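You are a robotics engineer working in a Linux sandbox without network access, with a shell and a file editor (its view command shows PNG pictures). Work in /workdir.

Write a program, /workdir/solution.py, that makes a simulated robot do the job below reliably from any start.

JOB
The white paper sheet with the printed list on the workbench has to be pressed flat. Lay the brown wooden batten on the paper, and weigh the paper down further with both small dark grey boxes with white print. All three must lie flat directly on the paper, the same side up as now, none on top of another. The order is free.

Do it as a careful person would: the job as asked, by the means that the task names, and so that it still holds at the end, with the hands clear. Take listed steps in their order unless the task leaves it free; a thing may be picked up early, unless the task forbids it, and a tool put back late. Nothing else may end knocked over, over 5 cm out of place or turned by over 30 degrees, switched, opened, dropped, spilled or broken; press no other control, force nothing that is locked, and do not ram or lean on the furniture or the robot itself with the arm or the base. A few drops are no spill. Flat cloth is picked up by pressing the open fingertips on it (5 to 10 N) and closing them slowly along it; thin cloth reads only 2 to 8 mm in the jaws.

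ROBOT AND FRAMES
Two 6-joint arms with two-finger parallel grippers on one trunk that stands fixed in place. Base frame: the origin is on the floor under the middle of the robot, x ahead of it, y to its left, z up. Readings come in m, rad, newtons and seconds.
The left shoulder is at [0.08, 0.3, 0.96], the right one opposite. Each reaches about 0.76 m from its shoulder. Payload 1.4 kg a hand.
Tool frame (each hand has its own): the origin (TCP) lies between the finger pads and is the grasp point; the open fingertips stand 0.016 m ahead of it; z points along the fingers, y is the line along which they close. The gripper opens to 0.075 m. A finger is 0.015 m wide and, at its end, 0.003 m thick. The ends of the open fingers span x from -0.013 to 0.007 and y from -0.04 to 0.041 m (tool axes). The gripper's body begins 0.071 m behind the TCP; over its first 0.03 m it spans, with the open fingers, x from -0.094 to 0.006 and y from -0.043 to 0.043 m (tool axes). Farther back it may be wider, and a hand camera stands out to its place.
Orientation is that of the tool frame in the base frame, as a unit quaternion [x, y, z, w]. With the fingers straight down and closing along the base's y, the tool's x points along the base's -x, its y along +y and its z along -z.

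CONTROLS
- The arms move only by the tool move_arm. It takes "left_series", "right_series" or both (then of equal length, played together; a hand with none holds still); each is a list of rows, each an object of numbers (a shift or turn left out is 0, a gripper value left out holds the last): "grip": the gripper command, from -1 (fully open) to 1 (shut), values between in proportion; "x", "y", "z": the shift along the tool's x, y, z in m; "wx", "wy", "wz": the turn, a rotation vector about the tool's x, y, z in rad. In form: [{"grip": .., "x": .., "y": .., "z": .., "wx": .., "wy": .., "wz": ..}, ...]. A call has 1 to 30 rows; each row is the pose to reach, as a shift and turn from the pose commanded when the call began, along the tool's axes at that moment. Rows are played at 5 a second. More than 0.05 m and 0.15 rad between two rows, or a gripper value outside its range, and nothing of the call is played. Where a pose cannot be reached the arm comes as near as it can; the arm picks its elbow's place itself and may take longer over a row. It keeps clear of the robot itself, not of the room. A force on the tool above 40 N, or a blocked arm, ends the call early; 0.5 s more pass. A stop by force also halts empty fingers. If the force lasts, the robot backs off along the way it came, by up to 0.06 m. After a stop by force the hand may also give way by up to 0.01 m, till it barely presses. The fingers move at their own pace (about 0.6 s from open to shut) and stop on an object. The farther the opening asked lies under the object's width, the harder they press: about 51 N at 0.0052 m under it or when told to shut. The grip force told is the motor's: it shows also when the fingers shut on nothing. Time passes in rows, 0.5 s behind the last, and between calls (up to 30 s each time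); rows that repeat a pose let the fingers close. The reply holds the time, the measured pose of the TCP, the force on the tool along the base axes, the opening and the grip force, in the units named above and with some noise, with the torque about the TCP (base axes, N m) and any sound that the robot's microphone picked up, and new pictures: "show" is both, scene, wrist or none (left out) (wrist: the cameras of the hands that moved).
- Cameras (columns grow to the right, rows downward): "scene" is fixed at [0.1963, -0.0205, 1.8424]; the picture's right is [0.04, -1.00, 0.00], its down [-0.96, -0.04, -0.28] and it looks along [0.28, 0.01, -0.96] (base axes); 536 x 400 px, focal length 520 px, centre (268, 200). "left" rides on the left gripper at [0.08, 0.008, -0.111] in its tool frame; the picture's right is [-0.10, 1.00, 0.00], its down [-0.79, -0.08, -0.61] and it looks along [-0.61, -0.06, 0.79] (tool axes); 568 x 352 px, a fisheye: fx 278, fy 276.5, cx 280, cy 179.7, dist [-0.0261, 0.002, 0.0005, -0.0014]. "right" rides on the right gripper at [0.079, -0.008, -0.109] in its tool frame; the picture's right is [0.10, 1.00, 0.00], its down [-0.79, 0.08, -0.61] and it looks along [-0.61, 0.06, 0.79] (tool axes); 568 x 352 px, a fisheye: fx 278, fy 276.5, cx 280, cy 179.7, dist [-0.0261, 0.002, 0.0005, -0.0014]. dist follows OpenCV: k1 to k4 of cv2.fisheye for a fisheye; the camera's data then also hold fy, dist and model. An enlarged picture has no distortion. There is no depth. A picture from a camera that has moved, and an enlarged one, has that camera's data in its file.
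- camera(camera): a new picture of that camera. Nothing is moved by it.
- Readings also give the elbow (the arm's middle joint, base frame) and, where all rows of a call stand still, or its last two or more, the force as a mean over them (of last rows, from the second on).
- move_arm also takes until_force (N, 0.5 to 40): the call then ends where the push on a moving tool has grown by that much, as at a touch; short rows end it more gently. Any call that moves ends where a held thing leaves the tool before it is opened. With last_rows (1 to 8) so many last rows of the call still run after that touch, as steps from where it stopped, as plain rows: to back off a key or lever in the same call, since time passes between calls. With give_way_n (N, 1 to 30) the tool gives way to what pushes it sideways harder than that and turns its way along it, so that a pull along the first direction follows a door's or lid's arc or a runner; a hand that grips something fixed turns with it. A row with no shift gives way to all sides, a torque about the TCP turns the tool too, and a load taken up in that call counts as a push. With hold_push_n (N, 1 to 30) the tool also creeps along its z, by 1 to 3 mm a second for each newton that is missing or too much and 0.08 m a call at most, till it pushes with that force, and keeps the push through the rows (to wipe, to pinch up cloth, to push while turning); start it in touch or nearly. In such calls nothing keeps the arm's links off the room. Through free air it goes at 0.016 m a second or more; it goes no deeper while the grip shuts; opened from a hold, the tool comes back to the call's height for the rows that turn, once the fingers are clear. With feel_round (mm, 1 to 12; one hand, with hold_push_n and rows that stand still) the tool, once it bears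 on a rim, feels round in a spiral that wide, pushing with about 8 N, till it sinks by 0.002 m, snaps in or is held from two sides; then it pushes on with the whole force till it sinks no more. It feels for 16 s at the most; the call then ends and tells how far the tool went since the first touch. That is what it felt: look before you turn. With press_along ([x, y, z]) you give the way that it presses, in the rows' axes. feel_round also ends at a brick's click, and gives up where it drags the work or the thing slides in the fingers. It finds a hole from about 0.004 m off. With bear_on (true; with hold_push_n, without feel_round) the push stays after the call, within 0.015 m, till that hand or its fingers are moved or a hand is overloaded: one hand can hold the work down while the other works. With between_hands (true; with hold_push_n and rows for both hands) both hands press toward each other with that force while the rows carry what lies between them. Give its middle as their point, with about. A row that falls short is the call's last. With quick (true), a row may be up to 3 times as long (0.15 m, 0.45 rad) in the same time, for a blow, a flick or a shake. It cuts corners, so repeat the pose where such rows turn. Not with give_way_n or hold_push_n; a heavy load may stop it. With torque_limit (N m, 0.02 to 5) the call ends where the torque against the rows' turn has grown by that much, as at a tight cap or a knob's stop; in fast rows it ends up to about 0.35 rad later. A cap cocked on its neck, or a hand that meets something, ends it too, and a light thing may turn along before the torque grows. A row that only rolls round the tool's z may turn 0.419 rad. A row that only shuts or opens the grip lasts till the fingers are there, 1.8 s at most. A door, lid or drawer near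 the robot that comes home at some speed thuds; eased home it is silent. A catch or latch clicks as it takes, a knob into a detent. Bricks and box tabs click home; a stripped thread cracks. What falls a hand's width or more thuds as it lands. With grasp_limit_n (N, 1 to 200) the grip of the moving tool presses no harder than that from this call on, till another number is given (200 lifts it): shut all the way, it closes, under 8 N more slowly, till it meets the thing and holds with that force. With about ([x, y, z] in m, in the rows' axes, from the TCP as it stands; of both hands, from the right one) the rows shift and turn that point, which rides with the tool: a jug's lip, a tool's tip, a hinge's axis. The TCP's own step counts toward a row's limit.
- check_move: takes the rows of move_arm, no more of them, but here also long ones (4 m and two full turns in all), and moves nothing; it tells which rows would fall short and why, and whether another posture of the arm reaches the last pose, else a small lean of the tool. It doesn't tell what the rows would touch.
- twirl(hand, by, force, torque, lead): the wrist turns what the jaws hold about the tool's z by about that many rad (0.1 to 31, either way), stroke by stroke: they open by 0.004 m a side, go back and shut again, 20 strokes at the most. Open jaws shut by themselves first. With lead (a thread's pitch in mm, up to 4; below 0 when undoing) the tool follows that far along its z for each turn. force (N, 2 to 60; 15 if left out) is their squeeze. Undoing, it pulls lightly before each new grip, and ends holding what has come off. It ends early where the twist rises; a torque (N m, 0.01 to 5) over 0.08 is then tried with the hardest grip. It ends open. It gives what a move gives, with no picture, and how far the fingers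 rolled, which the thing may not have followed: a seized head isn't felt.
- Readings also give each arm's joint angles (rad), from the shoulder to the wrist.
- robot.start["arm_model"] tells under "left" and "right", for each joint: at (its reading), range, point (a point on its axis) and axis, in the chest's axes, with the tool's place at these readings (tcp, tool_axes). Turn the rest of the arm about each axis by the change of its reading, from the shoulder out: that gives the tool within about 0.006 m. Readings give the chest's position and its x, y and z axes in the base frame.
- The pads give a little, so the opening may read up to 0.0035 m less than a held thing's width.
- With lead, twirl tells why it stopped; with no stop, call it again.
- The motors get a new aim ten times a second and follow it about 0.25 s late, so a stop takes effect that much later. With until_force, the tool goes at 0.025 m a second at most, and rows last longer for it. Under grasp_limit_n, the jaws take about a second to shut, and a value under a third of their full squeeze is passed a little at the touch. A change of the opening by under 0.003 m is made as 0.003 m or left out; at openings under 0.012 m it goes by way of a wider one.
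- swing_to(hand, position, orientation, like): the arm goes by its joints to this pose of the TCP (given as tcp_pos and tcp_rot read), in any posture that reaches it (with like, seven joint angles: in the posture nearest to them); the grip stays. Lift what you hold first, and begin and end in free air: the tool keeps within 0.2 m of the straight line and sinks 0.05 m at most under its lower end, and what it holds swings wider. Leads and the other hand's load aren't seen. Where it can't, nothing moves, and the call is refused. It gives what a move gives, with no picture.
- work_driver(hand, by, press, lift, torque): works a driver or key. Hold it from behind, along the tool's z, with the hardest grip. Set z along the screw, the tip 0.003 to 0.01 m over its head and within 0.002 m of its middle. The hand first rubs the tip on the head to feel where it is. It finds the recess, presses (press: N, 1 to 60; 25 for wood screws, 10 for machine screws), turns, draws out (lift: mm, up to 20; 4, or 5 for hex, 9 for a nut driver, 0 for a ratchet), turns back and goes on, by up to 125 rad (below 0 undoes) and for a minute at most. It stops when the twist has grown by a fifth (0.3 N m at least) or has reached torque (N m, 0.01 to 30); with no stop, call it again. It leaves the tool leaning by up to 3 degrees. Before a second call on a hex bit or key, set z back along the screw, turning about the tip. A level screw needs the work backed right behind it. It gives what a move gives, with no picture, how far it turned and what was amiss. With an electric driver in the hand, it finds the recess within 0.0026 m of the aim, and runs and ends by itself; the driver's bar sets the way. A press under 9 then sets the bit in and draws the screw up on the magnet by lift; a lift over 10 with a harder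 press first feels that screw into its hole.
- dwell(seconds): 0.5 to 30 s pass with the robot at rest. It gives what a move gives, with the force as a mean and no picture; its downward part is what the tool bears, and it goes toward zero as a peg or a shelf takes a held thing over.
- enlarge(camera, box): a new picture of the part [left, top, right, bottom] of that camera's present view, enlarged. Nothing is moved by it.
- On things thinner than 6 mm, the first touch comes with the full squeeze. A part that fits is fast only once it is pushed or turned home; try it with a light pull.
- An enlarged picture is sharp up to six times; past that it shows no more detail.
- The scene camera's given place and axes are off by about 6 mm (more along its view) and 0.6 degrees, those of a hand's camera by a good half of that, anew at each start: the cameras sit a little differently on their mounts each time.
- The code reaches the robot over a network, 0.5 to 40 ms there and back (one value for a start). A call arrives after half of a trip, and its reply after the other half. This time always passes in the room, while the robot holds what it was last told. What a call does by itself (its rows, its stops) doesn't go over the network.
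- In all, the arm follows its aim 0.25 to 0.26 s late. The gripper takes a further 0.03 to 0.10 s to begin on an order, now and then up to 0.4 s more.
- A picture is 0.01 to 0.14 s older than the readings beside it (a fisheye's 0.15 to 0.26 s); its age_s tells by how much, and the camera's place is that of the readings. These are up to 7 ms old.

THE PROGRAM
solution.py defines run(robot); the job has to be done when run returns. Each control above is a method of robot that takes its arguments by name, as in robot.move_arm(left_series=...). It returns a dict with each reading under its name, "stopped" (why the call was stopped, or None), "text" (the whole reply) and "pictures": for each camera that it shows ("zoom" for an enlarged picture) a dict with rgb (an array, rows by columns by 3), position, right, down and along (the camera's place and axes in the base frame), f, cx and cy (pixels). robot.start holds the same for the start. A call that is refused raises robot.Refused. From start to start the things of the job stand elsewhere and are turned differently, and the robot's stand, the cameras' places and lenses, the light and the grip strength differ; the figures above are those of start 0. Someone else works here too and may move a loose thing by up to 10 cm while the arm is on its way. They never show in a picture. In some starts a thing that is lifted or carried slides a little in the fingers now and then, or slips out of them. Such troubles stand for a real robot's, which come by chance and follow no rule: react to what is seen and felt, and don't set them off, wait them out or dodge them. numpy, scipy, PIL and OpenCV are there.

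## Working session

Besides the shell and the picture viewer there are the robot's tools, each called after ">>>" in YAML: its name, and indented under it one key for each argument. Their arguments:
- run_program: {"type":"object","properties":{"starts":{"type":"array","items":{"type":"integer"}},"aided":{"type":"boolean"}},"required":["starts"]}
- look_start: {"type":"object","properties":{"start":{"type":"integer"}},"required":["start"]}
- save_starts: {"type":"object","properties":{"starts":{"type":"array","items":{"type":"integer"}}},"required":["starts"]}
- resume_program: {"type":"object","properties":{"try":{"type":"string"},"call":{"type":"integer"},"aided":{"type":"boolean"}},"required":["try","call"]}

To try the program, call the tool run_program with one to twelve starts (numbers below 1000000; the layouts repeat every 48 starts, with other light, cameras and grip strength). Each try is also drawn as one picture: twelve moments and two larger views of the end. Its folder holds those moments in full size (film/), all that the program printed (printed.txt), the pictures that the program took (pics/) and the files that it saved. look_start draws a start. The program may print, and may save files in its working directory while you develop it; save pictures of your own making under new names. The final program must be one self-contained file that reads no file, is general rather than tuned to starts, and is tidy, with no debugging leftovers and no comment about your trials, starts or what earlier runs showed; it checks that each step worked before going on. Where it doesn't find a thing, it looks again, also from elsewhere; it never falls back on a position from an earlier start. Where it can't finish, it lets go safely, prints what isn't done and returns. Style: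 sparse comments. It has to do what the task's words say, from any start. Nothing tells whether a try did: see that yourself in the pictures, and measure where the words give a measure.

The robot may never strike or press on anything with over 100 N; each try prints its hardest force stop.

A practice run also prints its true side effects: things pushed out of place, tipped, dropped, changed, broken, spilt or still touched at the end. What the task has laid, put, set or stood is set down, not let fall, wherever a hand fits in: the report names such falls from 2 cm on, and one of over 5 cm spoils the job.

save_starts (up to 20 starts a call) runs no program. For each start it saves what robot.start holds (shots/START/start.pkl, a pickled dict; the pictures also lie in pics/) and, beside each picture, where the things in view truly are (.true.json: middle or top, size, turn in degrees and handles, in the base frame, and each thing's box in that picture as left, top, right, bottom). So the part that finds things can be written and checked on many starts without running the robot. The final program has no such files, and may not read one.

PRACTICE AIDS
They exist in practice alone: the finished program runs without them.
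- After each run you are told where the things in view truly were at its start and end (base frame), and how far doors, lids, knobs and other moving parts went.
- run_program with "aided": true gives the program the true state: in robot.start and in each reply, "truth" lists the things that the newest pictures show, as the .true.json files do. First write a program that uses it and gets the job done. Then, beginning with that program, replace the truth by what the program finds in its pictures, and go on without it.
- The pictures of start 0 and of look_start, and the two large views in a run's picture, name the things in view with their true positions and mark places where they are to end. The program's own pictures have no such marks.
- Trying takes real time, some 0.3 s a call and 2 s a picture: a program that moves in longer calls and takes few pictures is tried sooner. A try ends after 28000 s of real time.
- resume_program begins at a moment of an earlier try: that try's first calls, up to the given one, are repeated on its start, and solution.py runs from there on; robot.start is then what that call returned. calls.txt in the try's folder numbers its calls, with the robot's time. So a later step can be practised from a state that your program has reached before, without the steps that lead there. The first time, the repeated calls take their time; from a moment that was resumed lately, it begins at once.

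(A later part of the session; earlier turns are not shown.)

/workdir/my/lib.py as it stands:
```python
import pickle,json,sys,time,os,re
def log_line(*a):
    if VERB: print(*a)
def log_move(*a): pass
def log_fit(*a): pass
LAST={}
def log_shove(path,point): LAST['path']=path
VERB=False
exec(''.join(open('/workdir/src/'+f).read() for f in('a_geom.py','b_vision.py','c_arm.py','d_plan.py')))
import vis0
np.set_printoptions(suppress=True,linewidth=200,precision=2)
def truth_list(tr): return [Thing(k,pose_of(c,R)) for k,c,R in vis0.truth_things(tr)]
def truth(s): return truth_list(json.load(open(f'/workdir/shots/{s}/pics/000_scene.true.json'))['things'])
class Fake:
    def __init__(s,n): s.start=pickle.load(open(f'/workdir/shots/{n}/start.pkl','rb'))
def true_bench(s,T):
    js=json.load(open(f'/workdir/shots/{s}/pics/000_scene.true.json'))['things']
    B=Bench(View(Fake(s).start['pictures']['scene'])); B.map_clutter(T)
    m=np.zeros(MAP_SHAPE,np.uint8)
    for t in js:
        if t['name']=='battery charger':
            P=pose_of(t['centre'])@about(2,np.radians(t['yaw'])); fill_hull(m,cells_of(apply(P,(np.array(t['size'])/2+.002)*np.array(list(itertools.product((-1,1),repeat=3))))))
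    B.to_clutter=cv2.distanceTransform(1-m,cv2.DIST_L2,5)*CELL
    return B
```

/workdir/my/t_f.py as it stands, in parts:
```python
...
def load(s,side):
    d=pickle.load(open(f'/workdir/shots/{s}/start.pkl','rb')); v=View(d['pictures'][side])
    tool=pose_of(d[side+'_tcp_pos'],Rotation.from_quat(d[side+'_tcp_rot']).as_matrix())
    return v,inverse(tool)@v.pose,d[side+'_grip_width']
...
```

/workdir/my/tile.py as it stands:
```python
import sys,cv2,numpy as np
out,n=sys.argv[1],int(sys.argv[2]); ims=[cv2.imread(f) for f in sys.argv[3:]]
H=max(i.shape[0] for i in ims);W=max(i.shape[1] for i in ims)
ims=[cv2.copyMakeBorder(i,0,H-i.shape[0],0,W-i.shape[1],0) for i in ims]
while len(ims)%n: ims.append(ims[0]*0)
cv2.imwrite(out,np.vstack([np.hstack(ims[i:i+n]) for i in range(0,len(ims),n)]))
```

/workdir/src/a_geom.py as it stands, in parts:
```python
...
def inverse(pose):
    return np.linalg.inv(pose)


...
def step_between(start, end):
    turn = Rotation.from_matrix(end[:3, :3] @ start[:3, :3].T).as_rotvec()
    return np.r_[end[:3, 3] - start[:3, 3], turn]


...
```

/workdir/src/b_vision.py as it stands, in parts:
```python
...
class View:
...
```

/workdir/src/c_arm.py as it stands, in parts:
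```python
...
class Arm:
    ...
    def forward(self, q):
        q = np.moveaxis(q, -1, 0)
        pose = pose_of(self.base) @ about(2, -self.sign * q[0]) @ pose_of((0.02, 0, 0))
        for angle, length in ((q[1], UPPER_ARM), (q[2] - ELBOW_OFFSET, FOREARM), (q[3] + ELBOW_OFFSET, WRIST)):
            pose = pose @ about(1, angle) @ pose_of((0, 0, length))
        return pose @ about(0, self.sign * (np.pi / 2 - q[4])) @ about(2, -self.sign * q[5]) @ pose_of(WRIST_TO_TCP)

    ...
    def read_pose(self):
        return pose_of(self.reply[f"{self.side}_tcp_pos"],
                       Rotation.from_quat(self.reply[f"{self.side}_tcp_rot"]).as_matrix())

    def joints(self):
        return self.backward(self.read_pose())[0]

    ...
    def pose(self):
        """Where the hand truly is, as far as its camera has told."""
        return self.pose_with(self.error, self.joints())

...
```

>>> run_program:
  starts: [6]
  aided: true

```text
start 6: the program crashed; ended at 497 s after 198 calls; force stops 0; side effects: brad box is still touched; picture: runs/009_start6/film.png
truly, at the start (base frame, m): rough batten middle [0.676, -0.096, 0.895], turned -126.0 degrees; punch list middle [0.402, 0.02, 0.881], its own corners [[0.276, -0.003, 0.88], [0.396, -0.108, 0.88], [0.528, 0.043, 0.88], [0.407, 0.148, 0.88]], 100% lying open; one-inch brad box middle [0.554, -0.231, 0.897], turned 54.0 degrees; one-inch brad box middle [0.499, 0.179, 0.897], turned -100.0 degrees; battery charger middle [0.7, 0.262, 0.904], turned -45.0 degrees
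truly, at the end (base frame, m): rough batten middle [0.448, -0.015, 0.895], turned -118.0 degrees; punch list middle [0.402, 0.021, 0.88], its own corners [[0.276, -0.002, 0.88], [0.397, -0.107, 0.88], [0.528, 0.043, 0.88], [0.408, 0.149, 0.88]], 100% lying open; one-inch brad box middle [0.425, 0.115, 0.897], turned 49.0 degrees; one-inch brad box middle [0.34, 0.01, 0.897], turned -131.0 degrees; battery charger middle [0.7, 0.262, 0.904], turned -45.0 degrees; radio volume knob middle [0.798, 0.037, 1.012], turned to 0.0 degrees (shut 0.0, open 240.0); battery charger cord middle [0.803, 0.288, 1.001]
truly, parts that move: radio volume knob turns from 0 (shut) to 240 (open) degrees: 0 at the start, 0 to 0 on the way, 0 at the end; radio tuning knob turns from 0 (shut) to 240 (open) degrees: 60 at the start, 60 to 60 on the way, 60 at the end; moisture meter button slides from 0 (shut) to 3 (open) mm: -0 at the start, -0 to -0 on the way, -0 at the end; outlet reset button slides from 0 (shut) to 3 (open) mm: -0 at the start, -0 to -0 on the way, -0 at the end; outlet test button slides from 0 (shut) to 3 (open) mm: -0 at the start, -0 to -0 on the way, -0 at the end; radio aerial turns from 0 (shut) to 90 (open) degrees: -0 at the start, -0 to -0 on the way, -0 at the end
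Looking again: the thing is not where it was.
Looking again: the paper is not where it was.
Traceback (most recent call last):
  File "solution.py", line 1143, in run
    job.work()
    ~~~~~~~~^^
  File "solution.py", line 1132, in work
    self.make(move)
    ~~~~~~~~~^^^^^^
  File "solution.py", line 1086, in make
    self.shove(*move)
    ~~~~~~~~~~^^^^^^^
  File "solution.py", line 1077, in shove
    arm.follow(line(arm.pose(), backed_off(arm.pose(), 0.03)), 0.006, touching=True)
    ~~~~~~~~~~^^^^^^^^^^^^^^^^^^^^^^^^^^^^^^^^^^^^^^^^^^^^^^^^^^^^^^^^^^^^^^^^^^^^^^
  File "solution.py", line 541, in follow
    self.send(self.forward(np.vstack([aims, aims[-1]])), grip)
    ~~~~~~~~~^^^^^^^^^^^^^^^^^^^^^^^^^^^^^^^^^^^^^^^^^^^^^^^^^
  File "solution.py", line 516, in send
    self.reply = self.robot.move_arm(**{f"{self.side}_series": rows}, **options)
                 ~~~~~~~~~~~~~~~~~~~^^^^^^^^^^^^^^^^^^^^^^^^^^^^^^^^^^^^^^^^^^^^
  File "solution.py", line 1165, in call
    r = getattr(self._r, name)(**k)
Refused: row 1 steps farther than a row can; nothing moved
```

```bash
cd /workdir/runs/009_start6; cut -c1-260 dbg.txt | head -230; wc -l ../../src/*
```

```text
     mv 2 4.1 [0.1 0.3 1.4] dq [-0.07  0.01 -0.32  0.26 -0.04 -0.17] trim [ 0.03 -0.    0.16 -0.13  0.02  0.09] F [2.0, 0.0, 2.4] 0.075
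     mv 5 10.3 [-0.8 -0.2  1. ] dq [-0.1  -0.2  -0.07  0.21 -0.    0.14] trim [ 0.05  0.1   0.03 -0.1   0.   -0.07] F [1.9, 1.5, 0.3] 0.075
   likely box 0.63323134
   likely box 0.6215925
   likely batten 0.75473195
   likely paper 0.78631276
   fit box 0.5564764475098928
   fit box 0.7974167815900234
   fit batten 0.9682797358835665
   fit paper 0.977918976163521
 survey v1 [('box', [493.0, 178.0], 79.7), ('box', [549.0, -231.0], 53.5), ('batten', [670.0, -97.0], 53.7), ('paper', [396.0, 19.0], 49.0)]
       truth [('ten', [0.676, -0.096, 0.895], -126.0, 0), ('ist', [0.402, 0.02, 0.881], None, None), ('box', [0.554, -0.231, 0.897], 54.0, 0), ('box', [0.499, 0.179, 0.897], -100.0, 0)]
     mv 9 17.4 [ 0.79  1.19 -2.6 ] dq [-0.1   0.22  0.27 -0.17  0.3   0.09] trim [ 0.05 -0.11 -0.13  0.09 -0.15 -0.04] F [-6.1, 5.1, -3.9] 0.075
   mount left [ 0.44  1.75 -3.84  0.03 -0.08 -0.6 ] [0.95]
   look v2 True err [-6.32  5.31 -4.43] [ 0.43  3.08 -0.46] change [-6.32  5.31 -4.43] [ 0.43  3.08 -0.46] [ 85.  17.  23. 165.] [ 88.  17.  23. 165.]
       truth [('ten', [0.676, -0.096, 0.895], -126.0, 0), ('ist', [0.402, 0.02, 0.881], None, None), ('box', [0.554, -0.231, 0.897], 54.0, 0), ('box', [0.499, 0.179, 0.897], -100.0, 0)]
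     mv 11 22.8 [-0.84 -1.1   2.38] dq [ 0.19 -0.36 -0.24  0.39 -0.1  -0.08] trim [-0.04  0.07 -0.01 -0.11 -0.1  -0.01] F [3.2, -1.5, 1.9] 0.075
     mv 12 27.4 [ 2.45  1.4  -0.1 ] dq [-0.15  0.45 -0.54 -0.1  -0.12  0.03] trim [ 0.08 -0.22  0.27  0.05  0.06 -0.01] F [2.5, 1.7, 1.5] 0.075
   mount right [ 1.51 -4.02 -2.18  0.75  0.03  0.24] [0.84]
   look v3 True err [-6.22 -1.73 -1.56] [-1.42 -0.64  4.23] change [-6.22 -1.73 -1.56] [-1.42 -0.64  4.23] [ 42.  29.  98. 177.] [ 57.  33.  98. 179.]
       truth [('ten', [0.676, -0.096, 0.895], -126.0, 0), ('ist', [0.402, 0.02, 0.881], None, None), ('box', [0.554, -0.231, 0.897], 54.0, 0), ('box', [0.499, 0.179, 0.897], -100.0, 0)]
     mv 14 33.3 [-0.16  0.55  3.16] dq [-0.   -0.13 -0.6   0.57 -0.23 -0.16] trim [ 0.08 -0.16  0.57 -0.23  0.17  0.06] F [2.8, 0.2, 1.2] 0.075
  steps [(3.49, (1, -1, -1)), (3.49, (1, -1, 1)), (3.5, (0, -1, -1)), (3.5, (0, -1, 1)), (3.6, (1, 1, 1))]
PLAN CARRY off [0. 0.] box 1 right tilt 25 from [ 546.81 -229.47] 54 to [399.77  82.38] 49 call 14
     mv 15 41.3 [-2.49 -0.27 -1.61] dq [ 0.1  -0.28  0.73  0.01  0.28 -0.22] trim [ 0.03 -0.02  0.2  -0.23  0.03  0.18] F [-7.5, -0.3, -3.0] 0.075
   mount right [ 1.67 -4.09 -2.59  1.04 -0.06  0.24] [0.93]
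   look v4 True err [-5.08 -2.71  2.18] [-0.08 -1.54  3.7 ] change [-4.41 -7.64  3.98] [ 1.15 -1.02 -0.44] [  5.  77.  60. 100.] [  5. 101.  60. 100.]
       truth [('ten', [0.676, -0.096, 0.895], -126.0, 0), ('ist', [0.402, 0.02, 0.881], None, None), ('box', [0.554, -0.231, 0.897], 54.0, 0), ('box', [0.499, 0.179, 0.897], -100.0, 0)]
     mv 17 44.6 [-0.87 -0.99 -1.69] dq [-0.16 -0.07  0.48 -0.21 -0.14  0.14] trim [ 0.11  0.01 -0.04 -0.13  0.1   0.11] F [-6.4, -0.6, -1.6] 0.075
   mount right [ 1.74 -4.12 -2.78  1.16 -0.12  0.26] [0.99]
   look v5 True err [-4.97 -3.23  2.03] [-0.12 -1.34  3.8 ] change [ 0.17 -0.56 -0.18] [-0.08  0.14  0.07] [  3.  83.  59. 101.] [  3. 106.  59. 101.]
       truth [('ten', [0.676, -0.096, 0.895], -126.0, 0), ('ist', [0.402, 0.02, 0.881], None, None), ('box', [0.554, -0.231, 0.897], 54.0, 0), ('box', [0.499, 0.179, 0.897], -100.0, 0)]
     mv 19 48.3 [0.66 1.5  2.36] dq [ 0.18  0.36 -1.18  0.9   0.06  0.03] trim [ 0.02 -0.17  0.55 -0.58  0.07  0.09] F [2.1, -0.7, 2.8] 0.075
     mv 20 49.2 [-0.13 -0.52 -4.05] dq [-0.09  0.17  0.6  -0.64 -0.05  0.19] trim [ 0.06 -0.25  0.25 -0.26  0.1  -0.01] F [7.2, 0.8, 0.8] 0.075
     mv 21 50.2 [-1.42  1.3  -1.55] dq [ 0.11 -0.14  0.58 -0.24 -0.22 -0.28] trim [ 0.01 -0.18 -0.04 -0.14  0.21  0.13] F [-3.3, -1.0, -2.7] 0.075
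     mv 22 51.1 [-0.64 -1.52 -1.05] dq [-0.13 -0.13  0.43 -0.26  0.19  0.39] trim [ 0.07 -0.12 -0.25 -0.01  0.11 -0.06] F [-9.2, -0.1, -1.4] 0.075
  at grasp [-0.64 -1.52 -1.05 -1.51  2.76 -9.38]
     mv 24 55.2 [ -4.67  -2.   -10.64] dq [-0.09  0.81  0.7   0.4   0.23 -0.06] trim [ 0.12 -0.52 -0.61 -0.21 -0.   -0.03] F [-6.9, -0.8, -5.0] 0.0571
   in hand [3.79 0.31 3.16] [ 0.18 -8.24  0.14] [51.] [68.]
   look v6 True err [-5.59 -2.25  1.54] [-0.08 -1.24  4.22] change [-0.58  1.   -0.48] [-0.04  0.03  0.4 ] [ 11.  10. 103.] [ 12.  10. 104.]
       truth [('ten', [0.676, -0.096, 0.895], -126.0, 0), ('ist', [0.402, 0.02, 0.881], None, None), ('box', [0.549, -0.232, 0.911], 54.0, 2), ('box', [0.499, 0.179, 0.897], -100.0, 0)]
     mv 27 65.1 [-1.53 -0.15 -3.32] dq [ 0.14  0.42 -0.09  0.28  0.1   0.08] trim [ 0.04 -0.73 -0.56 -0.35 -0.05 -0.07] F [-6.8, -9.2, -5.3] 0.0571
   in hand [-2.99  0.01 -3.26] [-0.03  7.86 -0.04] [58.] [61.]
   look v7 True err [-7.63 -5.14 -4.  ] [-0.67 -0.07  4.52] change [ 0.46 -1.21 -5.21] [-0.54  0.43  0.15] [ 2. 52. 81.] [11. 52. 81.]
       truth [('ten', [0.676, -0.096, 0.895], -126.0, 0), ('ist', [0.402, 0.02, 0.881], None, None), ('box', [0.4, 0.074, 0.919], 49.0, 10), ('box', [0.499, 0.179, 0.897], -100.0, 0)]
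  over place [-5.17 -9.4  19.7 ] [-6.88  5.86 -0.01]
     mv 29 69.1 [-2.62 -0.93 -7.29] dq [ 0.09  0.98 -0.36  0.73 -0.14  0.15] trim [-0.   -1.22 -0.39 -0.71  0.02 -0.15] F [3.1, 3.0, -4.0] 0.0571
   in hand [-0.06 -0.04  0.42] [-0.08 -0.07  0.01] [55.] [61.]
   look v8 True err [-7.85 -5.68 -5.24] [-1.38 -0.48  4.43] change [-0.27 -0.62 -1.05] [-0.36  0.   -0.  ] [ 3. 43. 82.] [10. 43. 83.]
       truth [('ten', [0.676, -0.096, 0.895], -126.0, 0), ('ist', [0.402, 0.02, 0.881], None, None), ('box', [0.403, 0.082, 0.902], 49.0, 2), ('box', [0.499, 0.179, 0.897], -100.0, 0)]
  over place [-2.21 -2.22  3.3 ] [-1.14  1.05 -0.08]
     mv 31 71.6 [-0.61 -0.02  1.44] dq [-0.01 -0.09 -0.19  0.31 -0.21 -0.12] trim [-0.   -1.22 -0.39 -0.71  0.02 -0.15] F [5.2, 5.4, -1.1] 0.0571
  down [-0.61 -0.02 -1.56]
     mv 33 75.5 [1.85 3.82 9.44] dq [ 0.15 -0.99  0.02 -1.    0.05 -0.08] trim [-0.   -1.22 -0.39 -0.71  0.02 -0.15] F [0.6, 0.6, -1.5] 0.0721
     mv 34 76.5 [ 1.29  2.3  11.94] dq [ 0.02 -1.15 -0.28 -0.47 -0.12 -0.02] trim [-0.01 -0.65 -0.24 -0.48  0.08 -0.14] F [-3.8, -5.4, -3.2] 0.075
     mv 35 82.2 [ 2.81 -0.31  4.75] dq [ 0.06 -0.79 -0.26 -0.56  0.02 -0.27] trim [-0.04 -0.25 -0.11 -0.2   0.07 -0.01] F [2.6, 1.4, 1.4] 0.075
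   likely box 0.6298176
   likely box 0.53736854
   likely batten 0.75287247
   likely paper 0.6908237
   fit box 0.5560073884793378
   fit box 0.9077198246416699
   fit batten 0.9637062021336525
   fit paper 0.9781476300677815
 survey v9 [('box', [493.0, 178.0], 79.8), ('box', [400.0, 83.0], 48.9), ('batten', [670.0, -97.0], 53.7), ('paper', [397.0, 20.0], 48.9)]
       truth [('ten', [0.676, -0.096, 0.895], -126.0, 0), ('ist', [0.402, 0.02, 0.88], None, None), ('box', [0.405, 0.084, 0.897], 49.0, 0), ('box', [0.499, 0.179, 0.897], -100.0, 0)]
  steps [(2.83, (0, -1, -1)), (2.9, (2, -1, 0)), (3.53, (1, -1, -1)), (3.53, (1, -1, 1)), (3.61, (1, 1, 1))]
PLAN CARRY off [0. 0.] box 0 left tilt 12 from [492.96 177.61] 80 to [334.57   7.71] 49 call 37
     mv 39 95.5 [10.88 -1.18  0.38] dq [-0.02  0.46 -0.9  -0.02 -0.18 -0.05] trim [-0.03 -0.16  0.44 -0.09 -0.01  0.02] F [1.0, 0.1, -0.5] 0.075
   mount left [ 0.4   1.76 -3.83 -0.14 -0.14 -0.5 ] [1.]
   look v10 True err [-4.47  1.44  1.87] [-1.67  1.86  0.35] change [0.97 1.06 4.18] [-0.13 -0.31  0.28] [53. 17.  6. 38.] [84. 24.  6. 38.]
       truth [('ten', [0.676, -0.096, 0.895], -126.0, 0), ('ist', [0.402, 0.02, 0.88], None, None), ('box', [0.405, 0.084, 0.897], 49.0, 0), ('box', [0.499, 0.179, 0.897], -100.0, 0)]
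     mv 41 99.0 [-1.75  1.53 -2.7 ] dq [-0.06 -0.12  0.73 -0.2   0.34 -0.02] trim [-0.   -0.1   0.07  0.   -0.18  0.03] F [2.5, 0.5, -0.1] 0.075
   mount left [ 0.45  1.76 -4.07 -0.04 -0.17 -0.48] [0.99]
   look v11 False err [-4.95  1.52  2.1 ] [-1.63  1.89  0.45] change [0. 0. 0.] [-0.  0.  0.] [13. 13.  0. 29.] [96. 26.  0. 29.]
       truth [('ten', [0.676, -0.096, 0.895], -126.0, 0), ('ist', [0.402, 0.02, 0.88], None, None), ('box', [0.405, 0.084, 0.897], 49.0, 0), ('box', [0.474, 0.228, 0.897], -100.0, 0)]
RETRY the thing is not where it was
     mv 43 102.2 [ 2.73 -0.28 -0.97] dq [-0.01  0.11  0.02  0.03 -0.03  0.2 ] trim [-0.   -0.16  0.07 -0.01 -0.16 -0.07] F [-6.8, 0.3, -2.2] 0.075
     mv 45 110.9 [-0.78 -1.15  0.44] dq [ 0.39 -0.62  0.42 -0.27  0.24  0.19] trim [-0.19  0.15 -0.14  0.12 -0.28 -0.17] F [2.3, -0.8, 2.2] 0.075
   likely box 0.63987637
   likely box 0.5362161
   likely batten 0.7535925
   likely paper 0.6866376
   fit box 0.29974819999289004
   fit box 0.9031978876571953
   fit batten 0.9656469382650478
   fit paper 0.9760884775204021
 survey v12 [('box', [400.0, 83.0], 48.8), ('batten', [670.0, -97.0], 53.7), ('paper', [397.0, 20.0], 48.9)]
       truth [('ten', [0.676, -0.096, 0.895], -126.0, 0), ('ist', [0.402, 0.02, 0.88], None, None), ('box', [0.405, 0.084, 0.897], 49.0, 0), ('box', [0.474, 0.228, 0.897], -100.0, 0)]
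     mv 48 116.7 [ 1.13  1.99 -1.02] dq [-0.39  0.71 -0.32 -0.05 -0.36 -0.42] trim [ 0.   -0.2   0.02  0.15 -0.1   0.04] F [0.6, -0.8, 0.1] 0.075
     mv 49 119.9 [-0.69 -0.96  3.63] dq [-0.23 -0.74 -0.18  0.03  0.07 -0.08] trim [ 0.07  0.11 -0.02 -0.21  0.03  0.03] F [0.2, 1.4, 0.5] 0.075
   likely box 0.6475483
   likely box 0.5345527
   fit box 0.5326142538240719
 survey v13 [('box', [400.0, 83.0], 48.8), ('batten', [670.0, -97.0], 53.7), ('paper', [397.0, 20.0], 48.9), ('box', [475.0, 225.0], 80.3)]
       truth [('ten', [0.676, -0.096, 0.895], -126.0, 0), ('ist', [0.402, 0.02, 0.88], None, None), ('box', [0.405, 0.084, 0.897], 49.0, 0), ('box', [0.474, 0.228, 0.897], -100.0, 0)]
  steps [(2.7, (1, -1, -1)), (2.78, (2, -1, 0)), (3.41, (0, -1, -1)), (3.41, (0, -1, 1)), (3.5, (0, 1, 1))]
PLAN CARRY off [0. 0.] box 1 left tilt 3 from [474.58 225.  ] 80 to [334.63   7.71] 49 call 51
     mv 53 133.9 [-0.72  0.8   1.38] dq [-0.11 -0.28  0.14  0.06 -0.04 -0.06] trim [ 0.06 -0.06 -0.05  0.12 -0.08  0.07] F [1.2, 0.8, 0.4] 0.075
   look v14 True err [-1.97 -1.27  1.97] [-1.49  1.7   0.35] change [ 3.57 -2.15  1.36] [ 0.11 -0.21  0.01] [ 0. 97.  0.  0.] [ 0. 99.  0.  0.]
       truth [('ten', [0.676, -0.096, 0.895], -126.0, 0), ('ist', [0.402, 0.02, 0.88], None, None), ('box', [0.405, 0.084, 0.897], 49.0, 0), ('box', [0.474, 0.228, 0.897], -100.0, 0)]
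     mv 55 137.0 [-1.09 -0.86 -0.59] dq [ 0.23 -0.42  0.75 -0.42  0.23  0.53] trim [-0.06  0.15 -0.43  0.33 -0.2  -0.19] F [5.6, -1.2, 0.2] 0.075
   look v15 True err [-2.54 -2.6   1.43] [-1.39  1.78  0.22] change [-0.22 -1.33 -0.49] [ 0.11  0.09 -0.13] [  0. 104.   0.   0.] [  0. 104.   0.   0.]
       truth [('ten', [0.676, -0.096, 0.895], -126.0, 0), ('ist', [0.402, 0.02, 0.88], None, None), ('box', [0.405, 0.084, 0.897], 49.0, 0), ('box', [0.474, 0.228, 0.897], -100.0, 0)]
     mv 57 140.5 [-0.16 -1.78  0.14] dq [ 0.14  0.07 -0.1   0.07 -0.26  0.01] trim [-0.13  0.11 -0.38  0.3  -0.07 -0.2 ] F [-0.2, 0.3, 2.4] 0.075
  at grasp [-0.16 -1.78  0.14 -4.42  1.15 -2.31]
     mv 59 144.8 [-2.2   0.57 -3.23] dq [-0.02  0.4   0.1   0.39  0.08  0.09] trim [-0.12 -0.09 -0.43  0.1  -0.11 -0.24] F [-3.7, 0.3, -3.6] 0.0571
   in hand [0.6  0.05 1.94] [ 0.12 -0.93 -0.15] [65.79] [65.79]
   look v16 False err [-2.52 -2.69  1.63] [-1.41  1.76  0.25] change [ 0. -0.  0.] [-0.  0.  0.] [0. 0. 0.] [0. 0. 0.]
       truth [('ten', [0.676, -0.096, 0.895], -126.0, 0), ('ist', [0.402, 0.02, 0.88], None, None), ('box', [0.405, 0.084, 0.897], 49.0, 0), ('box', [0.472, 0.229, 0.918], -100.0, 1)]
     mv 61 151.7 [-0.06 -0.02 -4.56] dq [ 0.01  0.7  -0.01 -0.07  0.    0.05] trim [-0.13 -0.44 -0.43  0.14 -0.11 -0.26] F [0.6, -0.3, -1.6] 0.0571
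   in hand [-0.44  0.06  0.51] [-0.04 -0.94 -0.08] [54.25] [65.25]
   look v17 True err [-5.02  6.57 -1.69] [0.24 3.01 0.57] change [-0.7   3.27 -3.15] [0.31 0.75 0.31] [  3.  87. 101.] [  3.  89. 101.]
       truth [('ten', [0.676, -0.096, 0.895], -126.0, 0), ('ist', [0.402, 0.02, 0.88], None, None), ('box', [0.405, 0.084, 0.897], 49.0, 0), ('box', [0.338, 0.011, 0.916], -131.0, 1)]
  over place [ 0.01  3.42 15.67] [1.46 0.61 0.4 ]
     mv 63 154.8 [1.03 1.21 0.52] dq [-0.03  0.09 -0.33  0.38  0.47 -0.02] trim [-0.13 -0.44 -0.43  0.14 -0.11 -0.26] F [3.1, -3.2, 0.3] 0.0571
  down [ 1.03  1.21 -2.48]
     mv 65 158.7 [0.74 0.24 3.35] dq [-0.11 -0.52  0.03 -0.13 -0.03 -0.28] trim [-0.13 -0.44 -0.43  0.14 -0.11 -0.26] F [0.7, 1.3, -1.1] 0.0721
     mv 66 159.8 [ 1.41 -0.89  2.79] dq [-0.01  0.02 -0.67  0.24  0.07  0.02] trim [-0.12 -0.45 -0.09  0.02 -0.15 -0.27] F [-2.5, 2.4, -1.8] 0.075
     mv 68 168.3 [ 0.97 -1.1   3.51] dq [ 0.   -0.3  -0.5   0.2  -0.42 -0.06] trim [-0.12 -0.3   0.16 -0.08  0.06 -0.25] F [2.8, -0.4, 1.0] 0.075
   likely box 0.54124033
   likely box 0.4851884
   likely batten 0.7522063
   likely paper 0.6021533
   fit box 0.9077521895965603
   fit box 0.6213671257965191
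   fit batten 0.9686396748333531
   fit paper 0.9781466535975606
 survey v18 [('box', [400.0, 83.0], 48.9), ('box', [334.0, 9.0], 48.6), ('batten', [670.0, -97.0], 53.7), ('paper', [397.0, 20.0], 48.9)]
       truth [('ten', [0.676, -0.096, 0.895], -126.0, 0), ('ist', [0.402, 0.02, 0.88], None, None), ('box', [0.405, 0.084, 0.897], 49.0, 0), ('box', [0.34, 0.009, 0.897], -131.0, 0)]
  steps [(1.88, (2, -1, 0)), (2.69, (0, -1, 1)), (3.46, (0, 1, -1)), (3.67, (1, -1, -1)), (4.27, (0, 1, 1))]
PLAN CARRY off [-30.   0.] batten 2 right tilt 50 from [670.21 -96.99] 54 to [435.28 -13.76] 49 call 70
     mv 72 180.7 [1.75 0.62 0.47] dq [ 0.02  0.09 -0.03 -0.56 -0.04  0.37] trim [ 0.06  0.07 -0.01  0.07  0.05 -0.15] F [0.5, -0.4, 2.1] 0.075
   look v19 True err [-5.47 -4.02  0.38] [-1.38 -2.49  3.12] change [-0.26 -1.78  4.71] [ 0.33 -0.45 -0.22] [36.  3. 93. 49.] [47. 11. 94. 49.]
       truth [('ten', [0.676, -0.096, 0.895], -126.0, 0), ('ist', [0.402, 0.02, 0.88], None, None), ('box', [0.405, 0.084, 0.897], 49.0, 0), ('box', [0.34, 0.009, 0.897], -131.0, 0)]
     mv 74 184.0 [ 0.08  1.3  -0.35] dq [ 0.08  0.13 -0.1  -0.06 -0.19 -0.04] trim [ 0.02  0.    0.04  0.1   0.15 -0.13] F [-6.7, -2.4, -1.3] 0.075
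   look v20 True err [-5.55 -5.32  0.63] [-1.53 -2.5   3.18] change [ 0.16 -1.24  0.48] [-0.17 -0.05  0.01] [33.  0. 90. 45.] [37.  0. 92. 46.]
       truth [('ten', [0.676, -0.096, 0.895], -126.0, 0), ('ist', [0.402, 0.02, 0.88], None, None), ('box', [0.405, 0.084, 0.897], 49.0, 0), ('box', [0.34, 0.009, 0.897], -131.0, 0)]
     mv 76 188.2 [ 0.06 -1.88  1.03] dq [-0.16  0.2  -0.74  0.82  0.   -0.19] trim [ 0.1  -0.09  0.41 -0.31  0.15 -0.04] F [-9.2, -1.9, -1.2] 0.075
     mv 77 189.1 [0.24 0.73 3.73] dq [ 0.14 -0.16 -0.51  0.45  0.33 -0.03] trim [ 0.03 -0.02  0.67 -0.54 -0.02 -0.02] F [-12.2, -2.8, -2.4] 0.075
     mv 78 190.2 [ 0.03 -0.31 -5.38] dq [-0.   -0.05  1.27 -1.19  0.13  0.11] trim [ 0.03  0.01  0.03  0.06 -0.08 -0.08] F [-9.6, -0.8, 0.2] 0.075
     mv 79 191.1 [-0.46 -0.3  -5.08] dq [-0.03 -0.14  1.39 -1.14 -0.09 -0.14] trim [ 0.05  0.08 -0.66  0.63 -0.04 -0.01] F [0.7, 0.5, 0.7] 0.075
  at grasp [-0.46 -0.3  -5.08 -0.3   0.63  2.01]
     mv 81 196.0 [-6.9  -2.35 -9.74] dq [-0.09  0.1   0.94  1.31 -0.01 -0.05] trim [ 0.09  0.03 -1.13 -0.03 -0.03  0.02] F [-8.1, -1.5, -2.2] 0.0378
   in hand [ 0.49  0.08 -1.88] [-0.    0.66  0.08] [28.] [32.]
   look v21 True err [-5.86 -5.43 -0.29] [-1.42 -2.41  3.31] change [-0.24 -0.02 -0.67] [0.01 0.02 0.03] [22.  0. 40.] [25.  0. 40.]
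       truth [('ten', [0.669, -0.098, 0.909], -126.0, 3), ('ist', [0.402, 0.02, 0.88], None, None), ('box', [0.405, 0.084, 0.897], 49.0, 0), ('box', [0.34, 0.009, 0.897], -131.0, 0)]
     mv 84 205.8 [-0.73 -1.4  -4.84] dq [-0.18  0.89 -0.98  1.78 -0.32 -0.32] trim [ 0.18 -0.42 -0.64 -0.92  0.13  0.18] F [3.6, 1.9, -1.6] 0.0378
   in hand [-1.32  0.13 -0.12] [ 0.1  -0.8  -0.15] [24.] [32.]
   look v22 True err [-5.06 -5.8  -2.48] [-2.25 -2.15  3.48] change [ 1.59  0.33 -1.8 ] [-0.27 -0.03  0.14] [ 7. 76. 62.] [ 7. 84. 62.]
       truth [('ten', [0.441, -0.014, 0.913], -131.0, 1), ('ist', [0.402, 0.02, 0.88], None, None), ('box', [0.405, 0.084, 0.897], 49.0, 0), ('box', [0.34, 0.009, 0.897], -131.0, 0)]
  over place [ 1.43  0.2  18.04] [-0.77  0.58  0.05]
     mv 86 208.0 [-1.99  0.36 -0.48] dq [ 0.22  0.03 -0.38  1.02  0.21  0.31] trim [ 0.07 -0.43 -0.45 -1.43  0.02  0.02] F [3.6, 1.1, -1.0] 0.0378
   in hand [-0.5   0.07 -0.38] [-0.   -0.34 -0.  ] [24.] [32.]
   look v23 True err [-5.01 -5.86 -2.71] [-2.42 -2.03  3.54] change [ 0.07 -0.01 -0.21] [-0.18  0.13  0.07] [ 0. 75. 70.] [ 0. 81. 70.]
       truth [('ten', [0.437, -0.014, 0.907], -131.0, 1), ('ist', [0.402, 0.02, 0.88], None, None), ('box', [0.405, 0.084, 0.897], 49.0, 0), ('box', [0.34, 0.009, 0.897], -131.0, 0)]
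  over place [-1.74  0.51 11.76] [-0.24  0.57  0.02]
     mv 88 210.6 [1.56 0.77 2.56] dq [-0.09  0.02 -0.65  0.57 -0.18 -0.04] trim [ 0.07 -0.43 -0.45 -1.43  0.02  0.02] F [-0.7, 1.0, 1.1] 0.0378
  down [ 1.56  0.77 -0.44]
     mv 90 215.1 [ 5.38  4.72 12.19] dq [ 0.23 -0.72 -0.5  -1.44  0.15  0.2 ] trim [ 0.07 -0.43 -0.45 -1.43  0.02  0.02] F [1.8, 2.8, 0.8] 0.0518
     mv 91 216.5 [ 6.52  4.63 11.49] dq [ 0.32 -0.28 -0.75 -1.56  0.51  0.12] trim [-0.09 -0.29 -0.08 -0.65 -0.23 -0.04] F [2.1, 2.0, 0.4] 0.0748
     mv 92 221.2 [2.19 1.61 3.57] dq [ 0.36 -0.77 -0.03 -0.59  0.02  0.4 ] trim [-0.27  0.09 -0.06 -0.36 -0.24 -0.24] F [-2.5, -0.5, -2.8] 0.0748
   likely box 0.56004333
   likely box 0.5383116
   likely batten 0.9152518
   likely paper 0.37030464
   fit box 0.8934632872335493
   fit box 0.6048172577262892
   fit batten 0.967942443046893
   fit paper 0.14214341788292326
 survey v24 [('box', [400.0, 83.0], 48.9), ('box', [335.0, 9.0], 48.3), ('batten', [435.0, -13.0], 49.2)]
       truth [('ten', [0.44, -0.012, 0.895], -131.0, 0), ('ist', [0.402, 0.02, 0.88], None, None), ('box', [0.405, 0.084, 0.897], 49.0, 0), ('box', [0.34, 0.009, 0.897], -131.0, 0)]
     mv 95 227.0 [-0.41 -0.19 -3.59] dq [ 0.03  0.16  0.67 -0.46  0.06 -0.14] trim [-0.13 -0.38 -0.18  0.15  0.04 -0.18] F [0.6, -1.4, 0.4] 0.075
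     mv 96 230.2 [-0.24 -0.07  2.56] dq [-0.28 -0.31 -0.3   0.27 -0.34 -0.13] trim [-0.13  0.25  0.09 -0.49 -0.07 -0.17] F [2.3, -1.0, 0.1] 0.0748
   likely paper 0.38049662
   fit paper 0.05761316872427984
 survey v25 [('box', [400.0, 83.0], 48.9), ('box', [335.0, 9.0], 48.3), ('batten', [435.0, -13.0], 49.2)]
       truth [('ten', [0.44, -0.012, 0.895], -131.0, 0), ('ist', [0.402, 0.02, 0.88], None, None), ('box', [0.405, 0.084, 0.897], 49.0, 0), ('box', [0.34, 0.009, 0.897], -131.0, 0)]
     mv 100 238.2 [0.99 1.94 2.92] dq [-0.25 -0.63  0.43 -0.58 -0.05 -0.41] trim [-0.01 -0.06 -0.39  0.44  0.06  0.03] F [-6.1, 1.5, -2.1] 0.075
     mv 102 243.6 [-0.42  0.76  1.23] dq [-0.32 -0.33 -0.01  0.04 -0.25 -0.3 ] trim [ 0.15  0.1  -0.39  0.42  0.19  0.18] F [2.7, -0.3, 2.0] 0.075
   likely paper 0.23075575
   fit paper 0.3125893379784488
 survey v26 [('box', [400.0, 83.0], 48.9), ('box', [335.0, 9.0], 48.3), ('batten', [435.0, -13.0], 49.2), ('paper', [830.0, -580.0], 24.1)]
       truth [('ten', [0.44, -0.012, 0.895], -131.0, 0), ('ist', [0.402, 0.02, 0.88], None, None), ('box', [0.405, 0.084, 0.897], 49.0, 0), ('box', [0.34, 0.009, 0.897], -131.0, 0)]
  steps [(285.91, (2, 1, 0)), (286.13, (2, -1, 0)), (289.12, (0, 1, 1)), (289.12, (1, 1, 1)), (289.28, (0, 1, -1))]
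  prep 2 1 0 [103.69] gain 1.925182828621601
PLAN PUSH at [-88.  19.] batten 2 right tilt 36 from [434.66 -12.51] 49 to [448.14 -20.55] 55 call 102
     mv 104 253.3 [ 2.04 -1.57 -2.37] dq [-0.47  0.43  0.05 -0.17 -0.14 -0.47] trim [ 0.1   0.03  0.06 -0.4   0.    0.06] F [-0.2, -0.4, 1.8] 0.0748
   look v27 True err [-9.59 -5.25 -0.31] [-2.55 -0.19  4.24] change [-3.05  1.69  2.39] [ 0.16 -0.02  0.13] [ 10.  68. 105.   5.] [ 10.  77. 108.  35.]
       truth [('ten', [0.44, -0.012, 0.895], -131.0, 0), ('ist', [0.402, 0.02, 0.88], None, None), ('box', [0.405, 0.084, 0.897], 49.0, 0), ('box', [0.34, 0.009, 0.897], -131.0, 0)]
     mv 106 256.3 [0.45 1.44 0.98] dq [ 0.27  0.13 -0.25 -0.01  0.39  0.28] trim [-0.03 -0.03  0.19 -0.4  -0.2  -0.08] F [0.0, 0.8, 1.5] 0.0748
   look v28 True err [-10.36  -4.46  -0.36] [-2.64 -0.2   4.28] change [-0.88  0.81  0.08] [-0.07  0.    0.05] [  5.  66. 101.   5.] [  5.  72. 106.  31.]
       truth [('ten', [0.44, -0.012, 0.895], -131.0, 0), ('ist', [0.402, 0.02, 0.88], None, None), ('box', [0.405, 0.084, 0.897], 49.0, 0), ('box', [0.34, 0.009, 0.897], -131.0, 0)]
     mv 108 259.1 [-0.85  0.88 -2.25] dq [ 0.11  0.2   0.27 -0.35 -0.21 -0.05] trim [-0.09 -0.13  0.06 -0.23 -0.09 -0.05] F [-1.9, -2.7, -1.5] 0.0448
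     mv 110 263.1 [ 0.09 -1.73 -0.35] dq [-0.28 -0.18  0.26 -0.08 -0.26 -0.33] trim [ 0.06 -0.04 -0.07 -0.19  0.04  0.11] F [-1.1, -0.5, 1.6] 0.0
     mv 111 265.7 [-2.22  0.69 -0.72] dq [ 0.13 -0.06  0.1   0.26 -0.3   0.16] trim [-0.01 -0.01 -0.12 -0.31  0.19  0.03] F [-2.5, -1.1, 0.6] 0.0
     mv 112 268.0 [ 1.06 -0.47 -0.2 ] dq [-0.11 -0.18  0.39 -0.63  0.16  0.14] trim [ 0.04  0.08 -0.32  0.    0.11 -0.04] F [1.5, -0.7, -2.5] 0.0
     mv 113 269.3 [ 0.59  0.55 -0.91] dq [ 0.01  0.22  0.02 -0.23 -0.02 -0.1 ] trim [ 0.04 -0.03 -0.33  0.11  0.12  0.01] F [0.7, -0.8, -2.4] 0.0
     mv 114 273.9 [-0.26  0.24  3.75] dq [ 0.14 -0.61 -0.29  0.22  0.18  0.13] trim [-0.03  0.28 -0.19  0.    0.03 -0.05] F [0.7, 0.2, -0.4] 0.075
   likely box 0.5673006
   likely box 0.49394184
   likely batten 0.902761
   likely paper 0.3813851
   fit box 0.9016144796286707
   fit box 0.6139710520982109
   fit batten 0.9344512141849978
   fit paper 0.19248826291079812
 survey v29 [('box', [400.0, 83.0], 49.0), ('box', [339.0, 6.0], 48.6), ('batten', [443.0, -16.0], 61.5)]
       truth [('ten', [0.448, -0.016, 0.895], -119.0, 0), ('ist', [0.402, 0.02, 0.88], None, None), ('box', [0.405, 0.084, 0.897], 49.0, 0), ('box', [0.34, 0.009, 0.897], -131.0, 0)]
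     mv 117 279.1 [ 0.43 -1.25 -0.83] dq [ 0.43  0.59 -0.31  0.44  0.23  0.34] trim [-0.06 -0.19 -0.23  0.2   0.07  0.01] F [-0.5, -2.0, -2.4] 0.075
     mv 118 282.2 [0.89 0.86 1.05] dq [ 0.5  -0.31  0.03 -0.16  0.36  0.32] trim [-0.28  0.43 -0.2   0.08 -0.15 -0.21] F [1.6, 0.0, 1.9] 0.075
   likely paper 0.3816077
   fit paper 0.06995884773662552
 survey v30 [('box', [400.0, 83.0], 49.0), ('box', [339.0, 6.0], 48.6), ('batten', [443.0, -16.0], 61.5)]
       truth [('ten', [0.448, -0.016, 0.895], -119.0, 0), ('ist', [0.402, 0.02, 0.88], None, None), ('box', [0.405, 0.084, 0.897], 49.0, 0), ('box', [0.34, 0.009, 0.897], -131.0, 0)]
     mv 122 290.1 [-0.74  0.68  2.49] dq [-0.06 -0.47  0.21 -0.03  0.03  0.01] trim [-0.03  0.04 -0.33  0.21  0.06  0.  ] F [-4.2, 1.7, -2.0] 0.075
     mv 124 295.4 [ 0.26 -0.39  2.74] dq [ 0.   -0.17 -0.47  0.34 -0.14  0.01] trim [-0.03  0.13 -0.1   0.05  0.13 -0.  ] F [2.3, -1.7, 2.1] 0.075
   likely paper 0.23990995
   fit paper 0.286227735998845
 survey v31 [('box', [400.0, 83.0], 49.0), ('box', [339.0, 6.0], 48.6), ('batten', [443.0, -16.0], 61.5)]
       truth [('ten', [0.448, -0.016, 0.895], -119.0, 0), ('ist', [0.402, 0.02, 0.88], None, None), ('box', [0.405, 0.084, 0.897], 49.0, 0), ('box', [0.34, 0.009, 0.897], -131.0, 0)]
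     mv 125 301.4 [ 0.18  0.26 -1.29] dq [-0.04  0.22 -0.08  0.1   0.05  0.15] trim [-0.02  0.02 -0.06 -0.    0.11 -0.08] F [-4.7, 5.0, -3.3] 0.075
     mv 127 307.5 [ 1.8  -1.17  0.44] dq [ 0.17  0.11 -0.14 -0.25 -0.22  0.07] trim [-0.1  -0.04  0.01  0.12  0.21 -0.11] F [2.8, -1.1, 1.8] 0.075
   likely paper 0.32159072
   fit paper 0.18390853814402705
 survey v32 [('box', [400.0, 83.0], 49.0), ('box', [339.0, 6.0], 48.6), ('batten', [443.0, -16.0], 61.5)]
       truth [('ten', [0.448, -0.016, 0.895], -119.0, 0), ('ist', [0.402, 0.02, 0.88], None, None), ('box', [0.405, 0.084, 0.897], 49.0, 0), ('box', [0.34, 0.009, 0.897], -131.0, 0)]
     mv 129 315.2 [ 2.31 -2.65 -1.83] dq [-0.4   1.33 -1.85  1.13 -0.11 -0.15] trim [-0.08 -0.24  0.72 -0.48 -0.09 -0.14] F [-3.4, -1.2, -0.6] 0.075
     mv 131 320.9 [-0.73  0.52 -2.34] dq [ 0.07 -0.61  1.06 -0.88 -0.11 -0.25] trim [-0.11  0.07  0.19 -0.04 -0.04 -0.01] F [2.2, 1.0, 2.1] 0.075
   likely paper 0.22863814
   83 ../../src/a_geom.py
  306 ../../src/b_vision.py
  224 ../../src/c_arm.py
  271 ../../src/d_plan.py
  262 ../../src/e_job.py
   89 ../../src/z_dev.py
 1235 total
```

View /workdir/runs/009_start6/film.png

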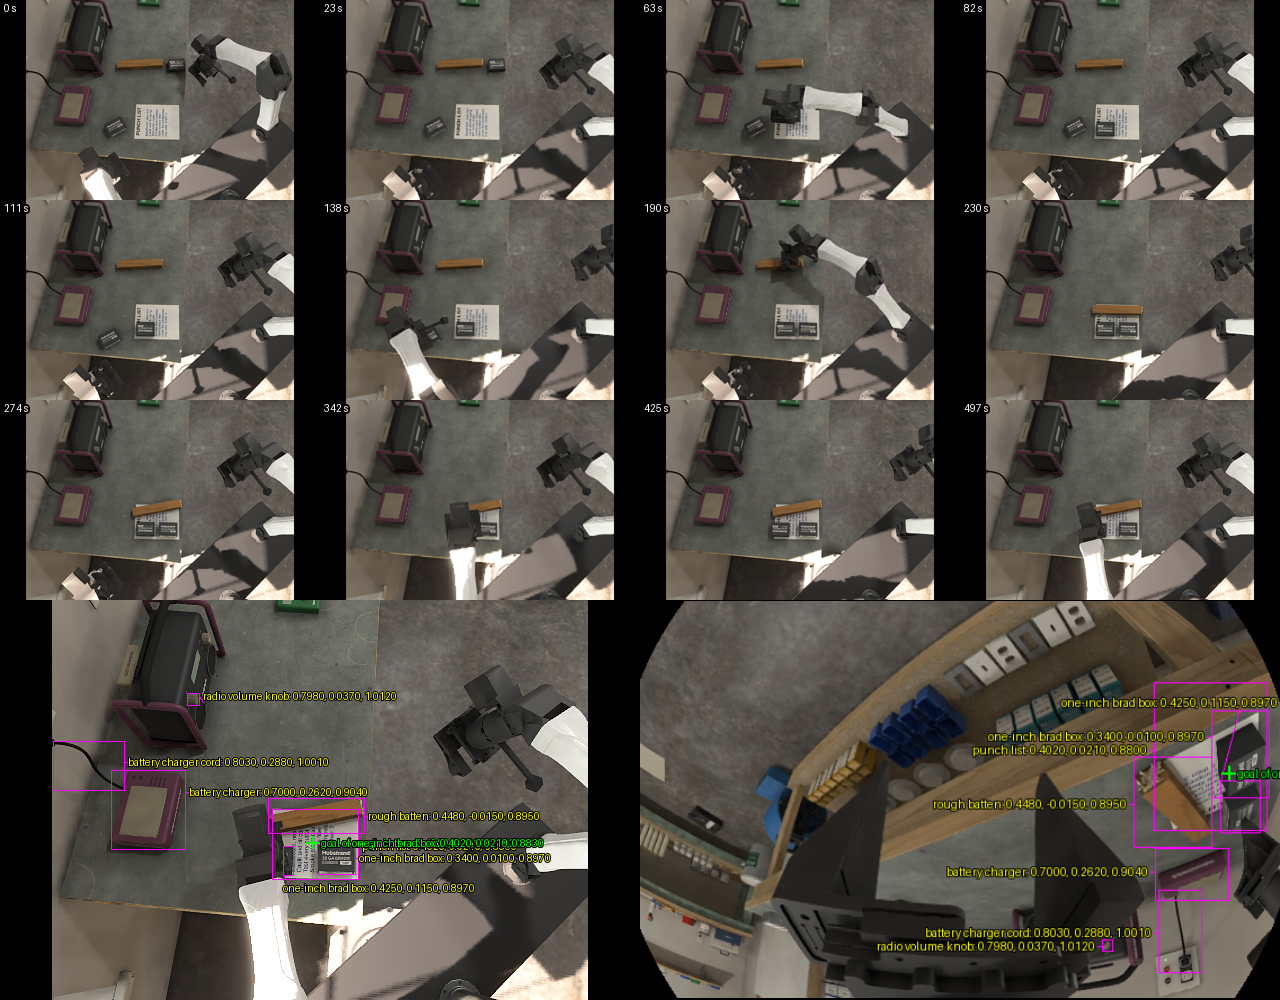

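```bash
cd /workdir/my; cat > t_j.py <<'E'
from lib import *
r=Fake(6); A={s:Arm(r,s) for s in('left','right')}
L=pickle.load(open('../runs/009_start6/log.pkl','rb'))
n=0
for name,x in L:
    for s in A:
        if s in x['pictures'] and n<22:
            a=A[s]; a.reply=x; q=np.delete(x[s+'_joint angles'],2); n+=1
            cam=View(x['pictures'][s]).pose@inverse(a.given_mount)
            print(s[0],'fk-tcp',step_between(a.read_pose(),a.forward(q))*1000,'cam-tcp',step_between(a.read_pose(),cam)*1000,'ik-q',np.degrees(a.joints()-q))
print(L[0][1].keys(),L[1][1].keys())
E
python3 t_j.py; python3 tile.py t.png 2 ../runs/009_start6/v00[167].jpg ../runs/009_start6/v012.jpg ../runs/009_start6/v02[14].jpg
```

```text
Traceback (most recent call last):
  File "/workdir/my/t_j.py", line 3, in <module>
    L=pickle.load(open('../runs/009_start6/log.pkl','rb'))
                  ~~~~^^^^^^^^^^^^^^^^^^^^^^^^^^^^^^^^^^^
FileNotFoundError: [Errno 2] No such file or directory: '../runs/009_start6/log.pkl'
```

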